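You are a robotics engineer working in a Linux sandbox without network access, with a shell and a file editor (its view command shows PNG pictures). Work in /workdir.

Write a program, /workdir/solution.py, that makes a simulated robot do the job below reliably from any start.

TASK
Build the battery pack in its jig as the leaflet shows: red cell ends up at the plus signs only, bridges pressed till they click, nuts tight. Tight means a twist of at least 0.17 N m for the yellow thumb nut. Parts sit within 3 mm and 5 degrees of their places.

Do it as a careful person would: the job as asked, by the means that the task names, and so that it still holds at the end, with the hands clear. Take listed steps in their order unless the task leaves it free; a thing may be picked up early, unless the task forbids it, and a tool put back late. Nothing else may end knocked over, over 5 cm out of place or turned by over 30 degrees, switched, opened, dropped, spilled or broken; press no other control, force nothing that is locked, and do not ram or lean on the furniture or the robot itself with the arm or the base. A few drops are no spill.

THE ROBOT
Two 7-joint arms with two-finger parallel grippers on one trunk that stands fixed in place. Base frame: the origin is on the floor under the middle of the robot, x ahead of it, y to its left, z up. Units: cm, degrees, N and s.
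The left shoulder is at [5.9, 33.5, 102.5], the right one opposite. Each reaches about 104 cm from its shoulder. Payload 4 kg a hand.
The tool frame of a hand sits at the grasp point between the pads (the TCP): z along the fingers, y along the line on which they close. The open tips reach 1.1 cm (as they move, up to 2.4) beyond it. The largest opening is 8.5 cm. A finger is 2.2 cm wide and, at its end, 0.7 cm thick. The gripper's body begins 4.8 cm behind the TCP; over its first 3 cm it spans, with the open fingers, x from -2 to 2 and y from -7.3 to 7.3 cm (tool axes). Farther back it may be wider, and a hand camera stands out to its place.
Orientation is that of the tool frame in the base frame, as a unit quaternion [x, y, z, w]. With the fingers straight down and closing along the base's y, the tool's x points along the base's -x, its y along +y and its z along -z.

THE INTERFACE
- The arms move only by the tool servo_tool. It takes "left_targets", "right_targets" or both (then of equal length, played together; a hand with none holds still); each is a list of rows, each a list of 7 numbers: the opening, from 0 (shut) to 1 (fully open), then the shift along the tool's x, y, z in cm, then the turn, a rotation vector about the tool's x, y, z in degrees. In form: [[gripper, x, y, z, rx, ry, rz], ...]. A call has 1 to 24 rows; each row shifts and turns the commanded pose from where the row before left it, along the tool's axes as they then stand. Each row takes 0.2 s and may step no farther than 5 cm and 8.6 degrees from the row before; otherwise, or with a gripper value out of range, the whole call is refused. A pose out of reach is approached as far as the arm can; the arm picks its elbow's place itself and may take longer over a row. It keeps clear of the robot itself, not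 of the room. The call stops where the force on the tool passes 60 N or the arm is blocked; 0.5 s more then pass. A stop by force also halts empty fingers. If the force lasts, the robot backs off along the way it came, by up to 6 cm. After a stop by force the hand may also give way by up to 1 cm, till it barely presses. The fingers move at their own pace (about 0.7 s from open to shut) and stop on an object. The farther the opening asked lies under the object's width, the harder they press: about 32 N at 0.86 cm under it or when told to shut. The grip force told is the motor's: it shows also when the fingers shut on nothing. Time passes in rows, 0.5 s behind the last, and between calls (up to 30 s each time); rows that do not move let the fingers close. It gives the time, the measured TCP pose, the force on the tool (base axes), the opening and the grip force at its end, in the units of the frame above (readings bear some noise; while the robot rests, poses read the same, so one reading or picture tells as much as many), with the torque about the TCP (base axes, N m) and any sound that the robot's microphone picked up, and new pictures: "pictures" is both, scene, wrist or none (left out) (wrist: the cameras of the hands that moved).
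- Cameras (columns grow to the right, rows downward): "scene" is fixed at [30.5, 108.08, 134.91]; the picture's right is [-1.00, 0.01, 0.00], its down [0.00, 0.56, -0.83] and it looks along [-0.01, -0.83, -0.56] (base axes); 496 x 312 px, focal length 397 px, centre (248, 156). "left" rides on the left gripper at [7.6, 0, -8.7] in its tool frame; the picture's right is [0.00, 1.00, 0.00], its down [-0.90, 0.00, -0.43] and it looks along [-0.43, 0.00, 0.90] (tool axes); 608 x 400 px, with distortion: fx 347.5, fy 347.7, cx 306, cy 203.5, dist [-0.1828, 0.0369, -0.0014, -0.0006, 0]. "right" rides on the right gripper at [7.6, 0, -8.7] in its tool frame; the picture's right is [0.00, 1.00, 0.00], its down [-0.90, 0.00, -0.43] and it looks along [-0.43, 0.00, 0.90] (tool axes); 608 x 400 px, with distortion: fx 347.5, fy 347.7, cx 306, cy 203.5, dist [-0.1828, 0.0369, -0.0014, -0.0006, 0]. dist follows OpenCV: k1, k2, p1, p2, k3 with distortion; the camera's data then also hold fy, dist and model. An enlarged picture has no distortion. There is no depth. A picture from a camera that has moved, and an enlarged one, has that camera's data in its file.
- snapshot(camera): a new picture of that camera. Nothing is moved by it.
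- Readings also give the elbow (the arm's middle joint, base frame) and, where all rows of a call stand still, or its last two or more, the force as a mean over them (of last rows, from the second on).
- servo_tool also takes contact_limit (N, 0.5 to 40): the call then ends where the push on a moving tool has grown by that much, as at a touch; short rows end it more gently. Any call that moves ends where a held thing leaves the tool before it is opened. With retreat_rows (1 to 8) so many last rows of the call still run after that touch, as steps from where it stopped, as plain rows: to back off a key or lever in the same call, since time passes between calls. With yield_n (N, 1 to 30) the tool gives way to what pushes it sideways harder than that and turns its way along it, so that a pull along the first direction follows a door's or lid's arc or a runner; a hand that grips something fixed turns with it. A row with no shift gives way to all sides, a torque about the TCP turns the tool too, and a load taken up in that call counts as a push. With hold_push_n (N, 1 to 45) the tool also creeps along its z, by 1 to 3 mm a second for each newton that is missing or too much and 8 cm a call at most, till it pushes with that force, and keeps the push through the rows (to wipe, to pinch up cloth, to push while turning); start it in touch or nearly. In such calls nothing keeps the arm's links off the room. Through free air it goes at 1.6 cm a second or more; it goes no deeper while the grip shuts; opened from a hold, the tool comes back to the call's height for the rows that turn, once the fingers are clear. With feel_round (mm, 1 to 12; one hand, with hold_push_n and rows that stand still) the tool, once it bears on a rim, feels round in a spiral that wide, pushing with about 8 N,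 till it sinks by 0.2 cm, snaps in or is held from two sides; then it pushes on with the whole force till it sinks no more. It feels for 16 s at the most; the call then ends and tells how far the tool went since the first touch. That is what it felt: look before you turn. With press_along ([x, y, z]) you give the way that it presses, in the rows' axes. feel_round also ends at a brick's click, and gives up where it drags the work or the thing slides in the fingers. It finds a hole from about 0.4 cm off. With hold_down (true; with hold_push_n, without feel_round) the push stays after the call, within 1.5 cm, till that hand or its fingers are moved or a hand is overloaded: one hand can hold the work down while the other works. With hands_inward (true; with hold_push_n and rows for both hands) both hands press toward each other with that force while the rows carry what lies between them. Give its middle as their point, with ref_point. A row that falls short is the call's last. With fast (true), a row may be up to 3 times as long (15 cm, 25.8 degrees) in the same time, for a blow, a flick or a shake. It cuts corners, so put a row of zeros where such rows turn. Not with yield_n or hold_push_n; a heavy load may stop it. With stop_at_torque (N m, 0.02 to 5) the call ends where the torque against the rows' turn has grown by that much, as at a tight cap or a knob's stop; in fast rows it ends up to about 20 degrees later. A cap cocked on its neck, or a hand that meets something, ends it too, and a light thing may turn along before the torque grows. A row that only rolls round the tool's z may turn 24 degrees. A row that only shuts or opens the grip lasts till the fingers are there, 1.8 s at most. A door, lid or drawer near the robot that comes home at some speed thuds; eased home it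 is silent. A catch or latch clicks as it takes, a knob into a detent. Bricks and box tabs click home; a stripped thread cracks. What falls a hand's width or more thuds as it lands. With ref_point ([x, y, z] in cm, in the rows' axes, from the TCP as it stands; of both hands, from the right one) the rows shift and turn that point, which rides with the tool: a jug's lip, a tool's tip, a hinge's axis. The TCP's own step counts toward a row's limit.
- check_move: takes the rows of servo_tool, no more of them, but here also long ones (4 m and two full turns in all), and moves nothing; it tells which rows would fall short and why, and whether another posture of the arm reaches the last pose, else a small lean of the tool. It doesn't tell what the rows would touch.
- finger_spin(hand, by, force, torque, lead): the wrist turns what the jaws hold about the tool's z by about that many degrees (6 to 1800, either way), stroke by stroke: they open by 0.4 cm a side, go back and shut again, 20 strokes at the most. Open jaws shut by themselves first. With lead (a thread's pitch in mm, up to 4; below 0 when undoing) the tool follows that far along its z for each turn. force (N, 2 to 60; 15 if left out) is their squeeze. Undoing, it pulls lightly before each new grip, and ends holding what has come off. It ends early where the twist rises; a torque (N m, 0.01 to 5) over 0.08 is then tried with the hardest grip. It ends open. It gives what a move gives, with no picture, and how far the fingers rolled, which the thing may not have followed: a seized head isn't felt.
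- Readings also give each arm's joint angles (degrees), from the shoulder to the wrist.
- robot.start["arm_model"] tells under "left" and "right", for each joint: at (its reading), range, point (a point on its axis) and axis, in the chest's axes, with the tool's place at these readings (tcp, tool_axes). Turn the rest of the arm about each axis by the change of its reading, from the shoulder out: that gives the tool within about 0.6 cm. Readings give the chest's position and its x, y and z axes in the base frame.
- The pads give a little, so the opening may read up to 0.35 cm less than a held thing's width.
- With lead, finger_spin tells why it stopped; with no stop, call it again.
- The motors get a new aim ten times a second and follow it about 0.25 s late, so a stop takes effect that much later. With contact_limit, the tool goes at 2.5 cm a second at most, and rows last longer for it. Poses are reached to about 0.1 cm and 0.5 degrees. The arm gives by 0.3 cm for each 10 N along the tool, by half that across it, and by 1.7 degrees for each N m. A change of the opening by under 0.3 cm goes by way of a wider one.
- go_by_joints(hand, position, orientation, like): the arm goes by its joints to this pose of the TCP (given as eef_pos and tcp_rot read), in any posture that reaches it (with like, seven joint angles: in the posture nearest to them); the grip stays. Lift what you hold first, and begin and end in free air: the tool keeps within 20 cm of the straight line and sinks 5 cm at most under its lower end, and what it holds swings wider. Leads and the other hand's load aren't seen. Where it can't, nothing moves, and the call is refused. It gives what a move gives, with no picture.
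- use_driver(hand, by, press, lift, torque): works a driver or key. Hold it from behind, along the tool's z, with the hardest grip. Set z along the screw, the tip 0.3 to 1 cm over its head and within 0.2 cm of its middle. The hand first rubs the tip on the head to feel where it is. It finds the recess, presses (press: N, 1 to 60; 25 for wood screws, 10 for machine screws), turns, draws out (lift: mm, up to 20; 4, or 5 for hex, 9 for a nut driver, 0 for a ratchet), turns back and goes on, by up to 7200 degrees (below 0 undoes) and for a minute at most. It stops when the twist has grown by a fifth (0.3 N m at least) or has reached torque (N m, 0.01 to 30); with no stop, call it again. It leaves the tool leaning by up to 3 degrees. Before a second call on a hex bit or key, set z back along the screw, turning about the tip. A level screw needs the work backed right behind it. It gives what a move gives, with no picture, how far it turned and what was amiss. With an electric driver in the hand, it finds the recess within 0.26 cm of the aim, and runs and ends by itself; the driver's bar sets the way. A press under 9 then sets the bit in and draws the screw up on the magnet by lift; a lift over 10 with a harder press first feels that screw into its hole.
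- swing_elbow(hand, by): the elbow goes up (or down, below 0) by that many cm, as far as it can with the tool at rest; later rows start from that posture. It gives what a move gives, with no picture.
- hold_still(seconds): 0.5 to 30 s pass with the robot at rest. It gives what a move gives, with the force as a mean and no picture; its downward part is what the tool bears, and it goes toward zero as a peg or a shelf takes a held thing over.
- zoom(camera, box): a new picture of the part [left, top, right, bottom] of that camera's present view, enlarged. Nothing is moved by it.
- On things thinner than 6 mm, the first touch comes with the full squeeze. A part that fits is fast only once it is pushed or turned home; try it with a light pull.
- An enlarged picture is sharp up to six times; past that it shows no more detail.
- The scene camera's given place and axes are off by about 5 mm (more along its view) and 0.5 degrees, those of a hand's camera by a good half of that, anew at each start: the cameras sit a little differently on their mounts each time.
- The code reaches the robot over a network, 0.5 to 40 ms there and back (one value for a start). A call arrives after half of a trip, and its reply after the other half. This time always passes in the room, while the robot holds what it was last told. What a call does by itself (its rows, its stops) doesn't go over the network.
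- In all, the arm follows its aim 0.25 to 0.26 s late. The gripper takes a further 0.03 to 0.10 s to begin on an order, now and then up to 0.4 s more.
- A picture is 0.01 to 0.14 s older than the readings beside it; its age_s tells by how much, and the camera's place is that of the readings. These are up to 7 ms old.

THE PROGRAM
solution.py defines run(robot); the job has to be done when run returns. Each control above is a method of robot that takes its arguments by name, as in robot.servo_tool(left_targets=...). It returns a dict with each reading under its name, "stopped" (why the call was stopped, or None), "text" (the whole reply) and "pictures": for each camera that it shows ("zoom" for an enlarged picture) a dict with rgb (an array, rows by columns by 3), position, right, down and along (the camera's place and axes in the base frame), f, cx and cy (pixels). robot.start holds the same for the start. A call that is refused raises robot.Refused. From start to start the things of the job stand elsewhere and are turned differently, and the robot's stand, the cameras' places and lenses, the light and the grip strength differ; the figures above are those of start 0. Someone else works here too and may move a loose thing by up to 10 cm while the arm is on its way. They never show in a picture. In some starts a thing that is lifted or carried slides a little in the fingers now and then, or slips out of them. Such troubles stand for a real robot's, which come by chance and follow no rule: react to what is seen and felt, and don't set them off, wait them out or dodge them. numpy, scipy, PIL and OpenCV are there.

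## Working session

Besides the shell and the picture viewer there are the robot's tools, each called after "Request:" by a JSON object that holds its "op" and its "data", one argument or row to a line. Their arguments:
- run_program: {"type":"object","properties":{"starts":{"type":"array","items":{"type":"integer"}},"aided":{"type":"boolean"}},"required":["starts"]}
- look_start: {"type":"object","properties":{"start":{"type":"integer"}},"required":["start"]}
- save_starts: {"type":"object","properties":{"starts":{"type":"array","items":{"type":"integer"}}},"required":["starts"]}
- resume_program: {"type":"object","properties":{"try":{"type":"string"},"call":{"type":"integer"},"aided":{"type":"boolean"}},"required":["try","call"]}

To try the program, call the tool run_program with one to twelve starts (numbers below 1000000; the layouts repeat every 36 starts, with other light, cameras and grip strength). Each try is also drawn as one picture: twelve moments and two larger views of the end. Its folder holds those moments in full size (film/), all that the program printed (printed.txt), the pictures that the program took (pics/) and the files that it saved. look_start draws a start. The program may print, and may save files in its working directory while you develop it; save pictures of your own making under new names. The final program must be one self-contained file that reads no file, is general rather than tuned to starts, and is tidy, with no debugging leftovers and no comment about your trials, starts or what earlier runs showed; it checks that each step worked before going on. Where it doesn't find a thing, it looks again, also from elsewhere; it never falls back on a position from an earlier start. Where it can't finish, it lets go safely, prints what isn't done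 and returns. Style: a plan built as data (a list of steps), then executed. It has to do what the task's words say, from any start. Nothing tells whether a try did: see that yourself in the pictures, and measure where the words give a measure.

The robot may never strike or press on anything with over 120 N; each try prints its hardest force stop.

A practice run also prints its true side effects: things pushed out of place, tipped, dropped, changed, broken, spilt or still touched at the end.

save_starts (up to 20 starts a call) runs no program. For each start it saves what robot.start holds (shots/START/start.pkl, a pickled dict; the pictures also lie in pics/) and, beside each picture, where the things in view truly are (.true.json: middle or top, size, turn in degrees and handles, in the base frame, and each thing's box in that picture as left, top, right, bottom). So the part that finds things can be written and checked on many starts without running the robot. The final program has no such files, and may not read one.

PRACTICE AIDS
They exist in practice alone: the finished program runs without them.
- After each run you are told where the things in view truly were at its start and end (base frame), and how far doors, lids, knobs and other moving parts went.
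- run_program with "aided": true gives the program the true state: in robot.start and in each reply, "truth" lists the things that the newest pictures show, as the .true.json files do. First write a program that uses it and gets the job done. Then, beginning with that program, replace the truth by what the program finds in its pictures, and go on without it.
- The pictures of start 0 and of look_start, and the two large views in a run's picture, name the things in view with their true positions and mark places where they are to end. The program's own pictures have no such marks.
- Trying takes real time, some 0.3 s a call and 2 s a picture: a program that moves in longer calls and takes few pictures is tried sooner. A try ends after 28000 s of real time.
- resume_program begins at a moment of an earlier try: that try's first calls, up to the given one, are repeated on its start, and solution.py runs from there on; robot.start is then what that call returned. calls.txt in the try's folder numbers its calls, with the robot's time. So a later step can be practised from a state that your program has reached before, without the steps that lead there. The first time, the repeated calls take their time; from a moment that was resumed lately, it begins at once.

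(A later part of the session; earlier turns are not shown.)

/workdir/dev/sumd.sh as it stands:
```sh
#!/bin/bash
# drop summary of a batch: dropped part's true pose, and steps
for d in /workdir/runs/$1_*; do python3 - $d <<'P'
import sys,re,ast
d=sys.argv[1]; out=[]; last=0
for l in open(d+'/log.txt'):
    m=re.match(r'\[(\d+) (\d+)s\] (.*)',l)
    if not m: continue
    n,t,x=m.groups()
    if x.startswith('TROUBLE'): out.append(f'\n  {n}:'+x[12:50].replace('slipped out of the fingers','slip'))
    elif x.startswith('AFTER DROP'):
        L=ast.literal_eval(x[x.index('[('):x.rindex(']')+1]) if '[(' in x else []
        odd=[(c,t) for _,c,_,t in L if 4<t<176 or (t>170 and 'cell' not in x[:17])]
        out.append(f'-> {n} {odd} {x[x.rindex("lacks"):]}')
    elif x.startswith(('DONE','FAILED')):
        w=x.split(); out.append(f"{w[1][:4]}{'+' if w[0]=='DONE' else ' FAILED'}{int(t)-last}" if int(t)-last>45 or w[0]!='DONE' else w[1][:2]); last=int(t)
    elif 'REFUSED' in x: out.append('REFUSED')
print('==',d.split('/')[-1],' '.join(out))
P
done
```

Request:
{"op": "run_program", "data": {
  "starts": [145,150,153,158,160,163,167,173,185,188,193,205]
}}

```text
start 145: the program ran to its end; ended at 957 s after 588 calls; force stops 0; side effects: none; picture: runs/040_start145/film.png
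truly, at the start (base frame, cm): purple cell middle [61.5, 21.3, 77.4], turned 24.0 degrees; purple cell middle [71.8, 18.7, 77.8], turned -135.0 degrees; purple cell middle [58.5, 16.5, 77.4], turned -57.0 degrees; purple cell middle [67.8, 14.8, 77.8], turned -135.0 degrees; purple cell middle [62.4, 0.2, 77.4], turned 47.0 degrees; purple cell middle [65.8, 12.8, 77.8], turned -135.0 degrees; cell spacer middle [39.1, -6.0, 74.7], turned -129.0 degrees; pack hood middle [52.3, 0.6, 75.1], turned -52.0 degrees; link bridge middle [81.2, 7.1, 74.9], turned -32.0 degrees; link bridge middle [78.1, 12.5, 74.9], turned -121.0 degrees; link bridge middle [90.9, 11.0, 74.7], turned 33.0 degrees; yellow thumb nut middle [51.0, -16.7, 74.9], turned 2.0 degrees; yellow thumb nut middle [56.2, -20.8, 74.9], turned -139.0 degrees; pack base middle [65.1, -6.4, 79.9], turned -135.0 degrees; leaflet middle [79.8, -19.5, 87.5], turned -128.0 degrees
truly, at the end (base frame, cm): purple cell middle [62.6, -8.8, 78.5], turned 7.0 degrees; purple cell middle [61.0, -10.4, 78.5], turned -148.0 degrees; purple cell middle [65.9, -5.5, 78.5], turned -42.0 degrees; purple cell middle [64.3, -7.1, 78.5], turned -148.0 degrees; purple cell middle [69.2, -2.3, 78.5], turned 168.0 degrees; purple cell middle [67.5, -3.9, 78.5], turned -135.0 degrees; cell spacer middle [65.1, -6.4, 81.7], turned -135.0 degrees; pack hood middle [65.1, -6.3, 83.1], turned 45.0 degrees; link bridge middle [68.4, -3.1, 82.6], turned 45.0 degrees; link bridge middle [65.1, -6.4, 82.6], turned -136.0 degrees; link bridge middle [61.8, -9.6, 82.6], turned 45.0 degrees; yellow thumb nut middle [59.5, -11.9, 84.7], turned -24.0 degrees; yellow thumb nut middle [70.7, -0.8, 84.7], turned -149.0 degrees
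The pack is built.

start 150: the program ran to its end; ended at 1060 s after 625 calls; force stops 0; side effects: none; picture: runs/040_start150/film.png
truly, at the start (base frame, cm): purple cell middle [61.3, 6.4, 77.4], turned -98.0 degrees; purple cell middle [64.7, 18.7, 77.8], turned -135.0 degrees; purple cell middle [57.9, 3.6, 77.4], turned -77.0 degrees; purple cell middle [60.7, 14.8, 77.8], turned -135.0 degrees; purple cell middle [42.3, 10.0, 77.4], turned 83.0 degrees; purple cell middle [58.8, 12.8, 77.8], turned -135.0 degrees; cell spacer middle [37.5, -3.9, 74.7], turned 42.0 degrees; pack hood middle [42.6, -11.8, 75.1], turned -128.0 degrees; link bridge middle [76.6, 14.3, 74.9], turned -84.0 degrees; link bridge middle [74.2, 0.1, 74.9], turned 174.0 degrees; link bridge middle [85.4, -2.2, 74.9], turned 124.0 degrees; yellow thumb nut middle [60.4, -15.9, 74.9], turned 77.0 degrees; yellow thumb nut middle [57.1, -22.0, 74.9], turned -62.0 degrees; leaflet middle [74.8, -28.6, 87.5], turned -135.0 degrees; pack base middle [58.0, -6.4, 79.9], turned -135.0 degrees
truly, at the end (base frame, cm): purple cell middle [55.5, -8.9, 78.5], turned 19.0 degrees; purple cell middle [53.8, -10.5, 78.5], turned -150.0 degrees; purple cell middle [57.2, -7.2, 78.5], turned -151.0 degrees; cell spacer middle [57.9, -6.4, 81.7], turned 45.0 degrees; pack hood middle [57.9, -6.4, 83.1], turned -135.0 degrees; yellow thumb nut middle [52.3, -12.0, 84.7], turned 48.0 degrees; yellow thumb nut middle [63.6, -0.9, 84.7], turned -77.0 degrees
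The pack is built.

start 153: the program ran to its end; ended at 728 s after 456 calls; force stops 0; side effects: none; picture: runs/040_start153/film.png
truly, at the start (base frame, cm): purple cell middle [24.8, 49.2, 77.4], turned 6.0 degrees; purple cell middle [32.5, 54.0, 77.8], turned -90.0 degrees; purple cell middle [29.8, 33.6, 77.4], turned -166.0 degrees; purple cell middle [32.5, 48.4, 77.8], turned -90.0 degrees; purple cell middle [39.0, 40.1, 77.4], turned -180.0 degrees; purple cell middle [32.5, 45.6, 77.8], turned -90.0 degrees; cell spacer middle [23.4, 23.6, 74.7], turned -89.0 degrees; pack hood middle [36.5, 18.9, 75.1], turned -71.0 degrees; link bridge middle [41.6, 59.3, 74.9], turned -97.0 degrees; link bridge middle [56.0, 64.7, 74.7], turned 30.0 degrees; link bridge middle [48.6, 56.8, 74.9], turned -129.0 degrees; yellow thumb nut middle [54.1, 18.9, 74.9], turned -134.0 degrees; yellow thumb nut middle [56.8, 30.7, 74.9], turned 21.0 degrees; pack base middle [45.5, 31.5, 79.9], turned -90.0 degrees; amplifier board middle [54.9, 85.5, 77.3], turned -90.0 degrees; dome tweeter middle [63.5, 86.5, 75.3], turned -90.0 degrees
truly, at the end (base frame, cm): purple cell middle [45.5, 25.8, 78.5], turned -136.0 degrees; purple cell middle [45.5, 32.7, 78.5], turned -134.0 degrees; purple cell middle [45.5, 30.4, 78.5], turned -123.0 degrees; purple cell middle [45.5, 37.4, 78.5], turned -105.0 degrees; cell spacer middle [45.5, 31.5, 81.7], turned -90.0 degrees; pack hood middle [45.5, 31.6, 83.1], turned -90.0 degrees; yellow thumb nut middle [45.5, 23.7, 84.7], turned -167.0 degrees; yellow thumb nut middle [45.5, 39.5, 84.7], turned 3.0 degrees; brown return box left back ear middle [40.5, -77.8, 74.1], turned to 0.0 degrees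 (shut 90.0, open 0.0); brown return box left side middle [29.4, -77.8, 74.1], turned to 0.0 degrees (shut 90.0, open 0.0); brown return box left front ear middle [18.1, -77.8, 74.1], turned to -0.0 degrees (shut 90.0, open 0.0); brown return box left lid wing middle [51.6, -78.8, 74.1], turned to 0.0 degrees (shut 90.0, open 0.0); brown return box middle [29.4, -90.5, 74.1], turned -90.0 degrees; brown return box back wall middle [40.6, -90.5, 74.1], turned to -0.0 degrees (shut 90.0, open 0.0)
truly, parts that move: brown return box left back ear turns from 90 (shut) to 0 (open) degrees: 0 at the start, 0 to 0 on the way, 0 at the end; brown return box left side turns from 90 (shut) to 0 (open) degrees: 0 at the start, 0 to 0 on the way, 0 at the end; brown return box left front ear turns from 90 (shut) to 0 (open) degrees: -0 at the start, -0 to -0 on the way, -0 at the end; brown return box left lid wing turns from 90 (shut) to 0 (open) degrees: 0 at the start, 0 to 0 on the way, 0 at the end; brown return box back wall turns from 90 (shut) to 0 (open) degrees: -0 at the start, -0 to -0 on the way, -0 at the end
The pack is built.

start 158: the program ran to its end; ended at 849 s after 524 calls; force stops 0; side effects: none; picture: runs/040_start158/film.png
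truly, at the start (base frame, cm): purple cell middle [51.5, 10.3, 77.4], turned -3.0 degrees; purple cell middle [64.7, 11.7, 77.8], turned -135.0 degrees; purple cell middle [44.6, -6.2, 77.4], turned 24.0 degrees; purple cell middle [60.7, 7.7, 77.8], turned -135.0 degrees; purple cell middle [49.4, 3.7, 77.4], turned 12.0 degrees; purple cell middle [58.8, 5.7, 77.8], turned -135.0 degrees; cell spacer middle [33.1, -12.5, 74.7], turned 56.0 degrees; pack hood middle [42.0, -19.0, 75.1], turned -128.0 degrees; link bridge middle [70.4, 3.9, 74.9], turned -169.0 degrees; link bridge middle [64.2, 2.8, 74.9], turned -48.0 degrees; link bridge middle [73.5, -2.8, 74.9], turned 95.0 degrees; yellow thumb nut middle [47.2, -26.1, 74.9], turned 52.0 degrees; yellow thumb nut middle [50.1, -29.1, 74.9], turned -140.0 degrees; pack base middle [58.0, -13.4, 79.9], turned -135.0 degrees; leaflet middle [77.0, -27.4, 87.5], turned -135.0 degrees
truly, at the end (base frame, cm): purple cell middle [55.6, -15.9, 78.5], turned -48.0 degrees; purple cell middle [53.9, -17.5, 78.5], turned -169.0 degrees; purple cell middle [57.2, -14.3, 78.5], turned -149.0 degrees; purple cell middle [58.9, -12.6, 78.5], turned -37.0 degrees; cell spacer middle [58.0, -13.4, 81.7], turned 45.0 degrees; pack hood middle [58.0, -13.5, 83.1], turned -135.0 degrees; link bridge middle [58.0, -13.4, 82.6], turned -135.0 degrees; link bridge middle [61.3, -10.2, 82.6], turned -135.0 degrees; yellow thumb nut middle [52.4, -19.0, 84.7], turned 37.0 degrees; yellow thumb nut middle [63.6, -7.9, 84.7], turned -158.0 degrees
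The pack is built.

start 160: the program ran to its end; ended at 1447 s after 828 calls; force stops 0; side effects: none; picture: runs/040_start160/film.png
truly, at the start (base frame, cm): purple cell middle [59.9, 22.3, 77.4], turned -172.0 degrees; purple cell middle [68.2, 22.3, 77.8], turned -135.0 degrees; purple cell middle [58.1, 4.2, 77.4], turned 46.0 degrees; purple cell middle [64.3, 18.3, 77.8], turned -135.0 degrees; purple cell middle [62.5, 5.9, 77.4], turned -109.0 degrees; purple cell middle [62.3, 16.3, 77.8], turned -135.0 degrees; cell spacer middle [35.0, -1.1, 74.7], turned -143.0 degrees; pack hood middle [46.2, -5.2, 75.1], turned -156.0 degrees; link bridge middle [71.5, 10.1, 74.9], turned -25.0 degrees; link bridge middle [78.9, 2.1, 74.9], turned 70.0 degrees; link bridge middle [81.8, 19.3, 74.7], turned 35.0 degrees; yellow thumb nut middle [65.1, -7.2, 74.9], turned 103.0 degrees; yellow thumb nut middle [55.3, -18.0, 74.9], turned -3.0 degrees; pack base middle [61.5, -2.8, 79.9], turned -135.0 degrees; leaflet middle [80.7, -21.6, 87.5], turned -133.0 degrees
truly, at the end (base frame, cm): purple cell middle [57.4, -6.9, 78.5], turned -168.0 degrees; cell spacer middle [61.6, -2.8, 81.7], turned -136.0 degrees; pack hood middle [61.6, -2.8, 83.1], turned -135.0 degrees; yellow thumb nut middle [55.9, -8.4, 84.7], turned 76.0 degrees; yellow thumb nut middle [67.1, 2.7, 84.7], turned -25.0 degrees
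The pack is built.

start 163: the program ran to its end; ended at 855 s after 546 calls; force stops 0; side effects: none; picture: runs/040_start163/film.png
truly, at the start (base frame, cm): purple cell middle [72.6, 10.2, 77.4], turned 28.0 degrees; purple cell middle [68.2, 22.3, 77.8], turned -135.0 degrees; purple cell middle [59.7, 3.9, 77.4], turned 130.0 degrees; purple cell middle [64.3, 18.3, 77.8], turned -135.0 degrees; purple cell middle [60.7, 8.7, 77.4], turned -150.0 degrees; purple cell middle [62.3, 16.3, 77.8], turned -135.0 degrees; cell spacer middle [39.6, 3.1, 74.7], turned -144.0 degrees; pack hood middle [47.0, -3.0, 75.1], turned -123.0 degrees; link bridge middle [76.9, 19.9, 74.9], turned -161.0 degrees; link bridge middle [80.6, 14.7, 74.9], turned -178.0 degrees; link bridge middle [83.3, 0.3, 74.9], turned -113.0 degrees; yellow thumb nut middle [65.2, -19.2, 74.9], turned 134.0 degrees; yellow thumb nut middle [71.4, -12.1, 74.9], turned 25.0 degrees; pack base middle [61.5, -2.8, 79.9], turned -135.0 degrees
truly, at the end (base frame, cm): cell spacer middle [61.5, -2.8, 81.7], turned -135.0 degrees; pack hood middle [61.6, -2.8, 83.1], turned -135.0 degrees; yellow thumb nut middle [55.9, -8.4, 84.7], turned 114.0 degrees; yellow thumb nut middle [67.1, 2.7, 84.7], turned 10.0 degrees
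The pack is built.

start 167: the program ran to its end; ended at 892 s after 549 calls; force stops 0; side effects: none; picture: runs/040_start167/film.png
truly, at the start (base frame, cm): purple cell middle [64.6, 9.3, 77.4], turned -46.0 degrees; purple cell middle [68.2, 22.3, 77.8], turned -135.0 degrees; purple cell middle [55.9, 14.4, 77.4], turned 113.0 degrees; purple cell middle [64.3, 18.3, 77.8], turned -135.0 degrees; purple cell middle [47.9, 9.3, 77.4], turned 3.0 degrees; purple cell middle [62.3, 16.3, 77.8], turned -135.0 degrees; cell spacer middle [38.6, 0.1, 74.7], turned -162.0 degrees; pack hood middle [73.3, -6.4, 75.1], turned 36.0 degrees; link bridge middle [81.2, 17.4, 74.7], turned -47.0 degrees; link bridge middle [73.3, 10.3, 74.9], turned -98.0 degrees; link bridge middle [85.0, 8.4, 74.9], turned -145.0 degrees; yellow thumb nut middle [45.8, -13.6, 74.9], turned 55.0 degrees; yellow thumb nut middle [48.8, -24.6, 74.9], turned 85.0 degrees; pack base middle [61.5, -2.8, 79.9], turned -135.0 degrees; leaflet middle [80.2, -25.4, 87.5], turned -141.0 degrees
truly, at the end (base frame, cm): purple cell middle [57.4, -6.9, 78.5], turned -166.0 degrees; cell spacer middle [61.5, -2.8, 81.7], turned -135.0 degrees; pack hood middle [61.5, -2.8, 83.1], turned 45.0 degrees; yellow thumb nut middle [67.1, 2.7, 84.7], turned 89.0 degrees; yellow thumb nut middle [55.9, -8.4, 84.7], turned 55.0 degrees
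The pack is built.

start 173: the program ran to its end; ended at 865 s after 533 calls; force stops 0; side effects: none; picture: runs/040_start173/film.png
truly, at the start (base frame, cm): purple cell middle [72.2, 20.9, 77.2], turned -152.0 degrees; purple cell middle [68.2, 15.2, 77.8], turned -135.0 degrees; purple cell middle [66.7, 2.3, 77.4], turned -140.0 degrees; purple cell middle [64.3, 11.2, 77.8], turned -135.0 degrees; purple cell middle [61.8, -1.7, 77.4], turned -44.0 degrees; purple cell middle [62.3, 9.3, 77.8], turned -135.0 degrees; cell spacer middle [34.3, -9.4, 74.7], turned -132.0 degrees; pack hood middle [43.8, -10.9, 75.1], turned -145.0 degrees; link bridge middle [74.3, 13.0, 74.9], turned -32.0 degrees; link bridge middle [81.3, 9.2, 74.9], turned 62.0 degrees; link bridge middle [89.0, 4.6, 74.7], turned 69.0 degrees; yellow thumb nut middle [43.7, -21.4, 74.9], turned -73.0 degrees; yellow thumb nut middle [70.0, -14.2, 74.9], turned -87.0 degrees; pack base middle [61.5, -9.9, 79.9], turned -135.0 degrees; leaflet middle [77.0, -31.6, 87.5], turned -140.0 degrees
truly, at the end (base frame, cm): purple cell middle [59.1, -12.3, 78.5], turned 145.0 degrees; purple cell middle [57.5, -13.9, 78.5], turned -166.0 degrees; cell spacer middle [61.5, -9.9, 81.7], turned -135.0 degrees; pack hood middle [61.5, -9.9, 83.1], turned -135.0 degrees; link bridge middle [64.8, -6.7, 82.6], turned -136.0 degrees; link bridge middle [61.5, -9.9, 82.6], turned 45.0 degrees; link bridge middle [58.3, -13.1, 82.6], turned 44.0 degrees; yellow thumb nut middle [55.9, -15.4, 84.7], turned -101.0 degrees; yellow thumb nut middle [67.2, -4.3, 84.7], turned -102.0 degrees
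The pack is built.

start 185: the program ran to its end; ended at 996 s after 605 calls; force stops 0; side effects: none; picture: runs/040_start185/film.png
truly, at the start (base frame, cm): purple cell middle [68.6, 6.4, 77.4], turned 131.0 degrees; purple cell middle [71.8, 18.7, 77.8], turned -135.0 degrees; purple cell middle [59.3, -0.1, 77.4], turned -35.0 degrees; purple cell middle [67.8, 14.8, 77.8], turned -135.0 degrees; purple cell middle [59.6, 15.0, 77.4], turned -68.0 degrees; purple cell middle [65.8, 12.8, 77.8], turned -135.0 degrees; cell spacer middle [48.7, 2.2, 74.7], turned 71.0 degrees; pack hood middle [45.9, -20.5, 75.1], turned -43.0 degrees; link bridge middle [81.8, 11.1, 74.9], turned -120.0 degrees; link bridge middle [78.4, -6.3, 74.9], turned 67.0 degrees; link bridge middle [97.5, 1.5, 74.8], turned -144.0 degrees; yellow thumb nut middle [52.3, -14.6, 74.9], turned 37.0 degrees; yellow thumb nut middle [55.9, -20.3, 74.9], turned 21.0 degrees; pack base middle [65.1, -6.4, 79.9], turned -135.0 degrees; leaflet middle [84.1, -22.5, 87.5], turned -131.0 degrees
truly, at the end (base frame, cm): purple cell middle [62.6, -8.8, 78.5], turned 176.0 degrees; purple cell middle [61.0, -10.4, 78.5], turned -150.0 degrees; purple cell middle [69.1, -2.3, 78.5], turned 71.0 degrees; purple cell middle [64.2, -7.2, 78.5], turned -150.0 degrees; purple cell middle [65.8, -5.6, 78.5], turned -83.0 degrees; purple cell middle [67.5, -4.0, 78.5], turned -135.0 degrees; cell spacer middle [65.0, -6.4, 81.7], turned 45.0 degrees; pack hood middle [65.0, -6.3, 83.1], turned -135.0 degrees; yellow thumb nut middle [59.4, -11.9, 84.7], turned 4.0 degrees; yellow thumb nut middle [70.7, -0.8, 84.7], turned 5.0 degrees
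The pack is built.

start 188: the program ran to its end; ended at 1012 s after 598 calls; force stops 0; side effects: none; picture: runs/040_start188/film.png
truly, at the start (base frame, cm): purple cell middle [67.2, 17.8, 77.4], turned -58.0 degrees; purple cell middle [75.3, 15.2, 77.8], turned -135.0 degrees; purple cell middle [70.1, 4.6, 77.4], turned -7.0 degrees; purple cell middle [71.3, 11.2, 77.8], turned -135.0 degrees; purple cell middle [65.9, -1.5, 77.4], turned 178.0 degrees; purple cell middle [69.4, 9.2, 77.8], turned -135.0 degrees; cell spacer middle [42.7, -10.0, 74.7], turned 29.0 degrees; pack hood middle [50.3, -19.9, 75.1], turned -130.0 degrees; link bridge middle [86.1, 0.4, 74.9], turned -144.0 degrees; link bridge middle [78.9, 0.7, 74.9], turned -28.0 degrees; link bridge middle [98.2, -1.0, 74.9], turned 158.0 degrees; yellow thumb nut middle [63.0, -26.2, 74.9], turned 178.0 degrees; yellow thumb nut middle [59.0, -29.8, 74.9], turned -142.0 degrees; pack base middle [68.6, -9.9, 79.9], turned -135.0 degrees; leaflet middle [84.7, -32.6, 87.5], turned -141.0 degrees
truly, at the end (base frame, cm): purple cell middle [66.1, -12.3, 78.5], turned -59.0 degrees; purple cell middle [64.5, -14.0, 78.5], turned -135.0 degrees; purple cell middle [69.4, -9.1, 78.5], turned -21.0 degrees; purple cell middle [67.8, -10.7, 78.5], turned -135.0 degrees; purple cell middle [72.7, -5.9, 78.5], turned -93.0 degrees; purple cell middle [71.0, -7.5, 78.5], turned -135.0 degrees; cell spacer middle [68.6, -9.9, 81.7], turned 45.0 degrees; pack hood middle [68.6, -10.0, 83.1], turned -135.0 degrees; link bridge middle [71.9, -6.7, 82.6], turned -135.0 degrees; link bridge middle [65.3, -13.2, 82.6], turned -136.0 degrees; link bridge middle [68.6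, -9.9, 82.6], turned 45.0 degrees; yellow thumb nut middle [74.2, -4.4, 84.7], turned 145.0 degrees; yellow thumb nut middle [63.0, -15.5, 84.7], turned -161.0 degrees
The pack is built.

start 193: the program ran to its end; ended at 762 s after 464 calls; force stops 0; side effects: none; picture: runs/040_start193/film.png
truly, at the start (base frame, cm): purple cell middle [52.7, 19.5, 77.4], turned -72.0 degrees; purple cell middle [68.2, 22.3, 77.8], turned -135.0 degrees; purple cell middle [60.3, 22.0, 77.4], turned -153.0 degrees; purple cell middle [64.3, 18.3, 77.8], turned -135.0 degrees; purple cell middle [49.6, 14.4, 77.4], turned 4.0 degrees; purple cell middle [62.3, 16.3, 77.8], turned -135.0 degrees; cell spacer middle [33.8, -6.8, 74.7], turned 129.0 degrees; pack hood middle [49.3, 0.1, 75.1], turned 42.0 degrees; link bridge middle [74.2, -1.1, 74.9], turned 7.0 degrees; link bridge middle [78.0, 8.5, 74.9], turned -147.0 degrees; link bridge middle [87.6, 0.2, 74.9], turned -100.0 degrees; yellow thumb nut middle [49.4, -16.4, 74.9], turned 112.0 degrees; yellow thumb nut middle [50.2, -23.2, 74.9], turned 34.0 degrees; leaflet middle [75.4, -24.5, 87.5], turned -138.0 degrees; pack base middle [61.5, -2.8, 79.9], turned -135.0 degrees
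truly, at the end (base frame, cm): purple cell middle [57.4, -6.9, 78.5], turned -165.0 degrees; cell spacer middle [61.5, -2.8, 81.7], turned -135.0 degrees; pack hood middle [61.5, -2.8, 83.1], turned 45.0 degrees; yellow thumb nut middle [67.1, 2.7, 84.7], turned 94.0 degrees; yellow thumb nut middle [55.9, -8.4, 84.7], turned 16.0 degrees
The pack is built.

start 205: the program ran to its end; ended at 919 s after 557 calls; force stops 0; side effects: none; picture: runs/040_start205/film.png
truly, at the start (base frame, cm): purple cell middle [64.4, 30.9, 77.4], turned 51.0 degrees; purple cell middle [75.3, 29.3, 77.8], turned -135.0 degrees; purple cell middle [61.8, 15.4, 77.4], turned -63.0 degrees; purple cell middle [71.4, 25.4, 77.8], turned -135.0 degrees; purple cell middle [59.1, 23.0, 77.4], turned -69.0 degrees; purple cell middle [69.4, 23.4, 77.8], turned -135.0 degrees; cell spacer middle [46.5, 10.3, 74.7], turned -160.0 degrees; pack hood middle [52.7, 2.6, 75.1], turned -134.0 degrees; link bridge middle [78.7, 22.4, 74.9], turned 46.0 degrees; link bridge middle [93.7, 24.6, 74.7], turned 56.0 degrees; link bridge middle [94.1, 5.5, 74.9], turned -44.0 degrees; yellow thumb nut middle [60.3, -14.7, 74.9], turned 47.0 degrees; yellow thumb nut middle [70.0, -5.8, 74.9], turned 29.0 degrees; pack base middle [68.6, 4.2, 79.9], turned -135.0 degrees; leaflet middle [82.6, -18.1, 87.5], turned -137.0 degrees
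truly, at the end (base frame, cm): purple cell middle [72.7, 8.3, 78.5], turned 96.0 degrees; purple cell middle [64.5, 0.2, 78.5], turned -150.0 degrees; purple cell middle [69.4, 5.1, 78.5], turned -63.0 degrees; purple cell middle [67.8, 3.5, 78.5], turned -151.0 degrees; purple cell middle [66.1, 1.8, 78.5], turned -84.0 degrees; purple cell middle [71.0, 6.7, 78.5], turned -135.0 degrees; cell spacer middle [68.5, 4.3, 81.7], turned -135.0 degrees; pack hood middle [68.6, 4.3, 83.1], turned -135.0 degrees; yellow thumb nut middle [74.2, 9.8, 84.7], turned 2.0 degrees; yellow thumb nut middle [63.0, -1.3, 84.7], turned -1.0 degrees
The pack is built.
```

```bash
cd /workdir && cp dev/sol.py dev/final_v2.py && dev/sumd.sh 040
```

```text
== 040_start145 prep+64 0 1 
  96:cell slip -> 114 [] lacks 0 2+68 3 4 5 6 7 
  249:bridge slip -> 267 [] lacks 0 8+109 9+58 10 11+239 12+147 wi
== 040_start150 prep+72 
  57:cell slip -> 75 [] lacks 0 
  106:cell slip -> 124 [] lacks 0 
  156:cell slip -> 175 [] lacks 0 0+338 1 2 3 4 5 6 7 8 9+53 10 11+162 12+164 wi
== 040_start153 prep+70 0 1 2 3 4+46 5 6 7 8 9 10 11+146 12+143 wi
== 040_start158 prep+68 0 
  75:cell slip -> 93 [] lacks 0 1+80 2 3 4 
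  185:cell slip -> 203 [] lacks 0 5+74 6 7 8 9+60 10 11+154 12+157 wi
== 040_start160 prep+66 0+56 1 2 3 4 5 6+49 
  212:bridge slip -> 230 [] lacks 0 7+67 
  261:bridge slip -> 279 [] lacks 0 8+70 
  340:bridge won't go home 
  381:bridge won't go home 
  424:bridge won't go home 
  468:bridge won't go home 
  512:bridge won't go home 
  553:bridge won't go home 
  555:bridge slip -> 573 [] lacks 0 9+638 10 11+156 12+159 wi
== 040_start163 prep+66 0 1 2 3 4 5 6+50 
  235:bridge won't go home 
  255:bridge slip -> 273 [] lacks 0 7+118 8 9+54 10 11+167 12+146 wi
== 040_start167 prep+67 0 1 2 3 4 5 6 7 8 9+54 10 
  320:nut did not stay in its place -> 336 [] lacks 0 11+295 12+156 wi
== 040_start173 prep+68 0 1 
  96:cell slip -> 114 [] lacks 0 2+77 3 4 5 6 7 8+54 9+55 10+67 11+158 12+153 wi
== 040_start185 prep+66 0 1 2 3 4 5 6 7 8+65 9+73 
  301:hood slip -> 319 [] lacks 0 10+154 11+238 12+141 wi
== 040_start188 prep+65 0 1 2 3 4 5+81 
  197:spacer slip -> 215 [] lacks 0 6+71 7+65 8+74 9+65 10 11+247 12+143 wi
== 040_start193 prep+69 0 1 2 3 4 5 6 7 8 9+58 10 11+156 12+169 wi
== 040_start205 prep+66 0 1 2 3 4 5 
  176:spacer slip -> 194 [] lacks 0 6+66 7 8+66 9+65 10 11+247 12+160 wi
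```

```bash
cd /workdir; cat solution.py; ls; cat dev/lg.sh
```

```text
import sys; sys.path.insert(0,'/workdir/dev')
from wrap import dev_run as run
build.sh
dev
layouts.png
m.png
m2.png
pics
reach.py
runs
sheet.py
sheet_left.png
sheet_scene.png
shots
solution.py
src
start0
summ.py
summ2.py
t.py
#!/bin/bash
# lg.sh run from to
awk -v a=$2 -v b=$3 '{n=substr($1,2)+0; if(n>=a&&n<=b) print}' /workdir/runs/$1/log.txt | sed -E 's/(left|right) joints allow[^|]*\|? ?//; s/servo_ //; s/the commanded pose now lies on the row.s line, as far along as the tool got//; s/the force on the tool changed by as much as was asked/TOUCH/; s/\(left hand\)|\(right hand\)//; s/'"'"'//g; s/contact_limit/cl/; s/, /,/g; s/  +/ /g' | grep -v 'picture \(snapshot\|zoom\)' | if [ -z "$4" ]; then sed -E 's/ M \[[^]]*\]//'; else cat; fi | cut -c1-${5:-230}
```

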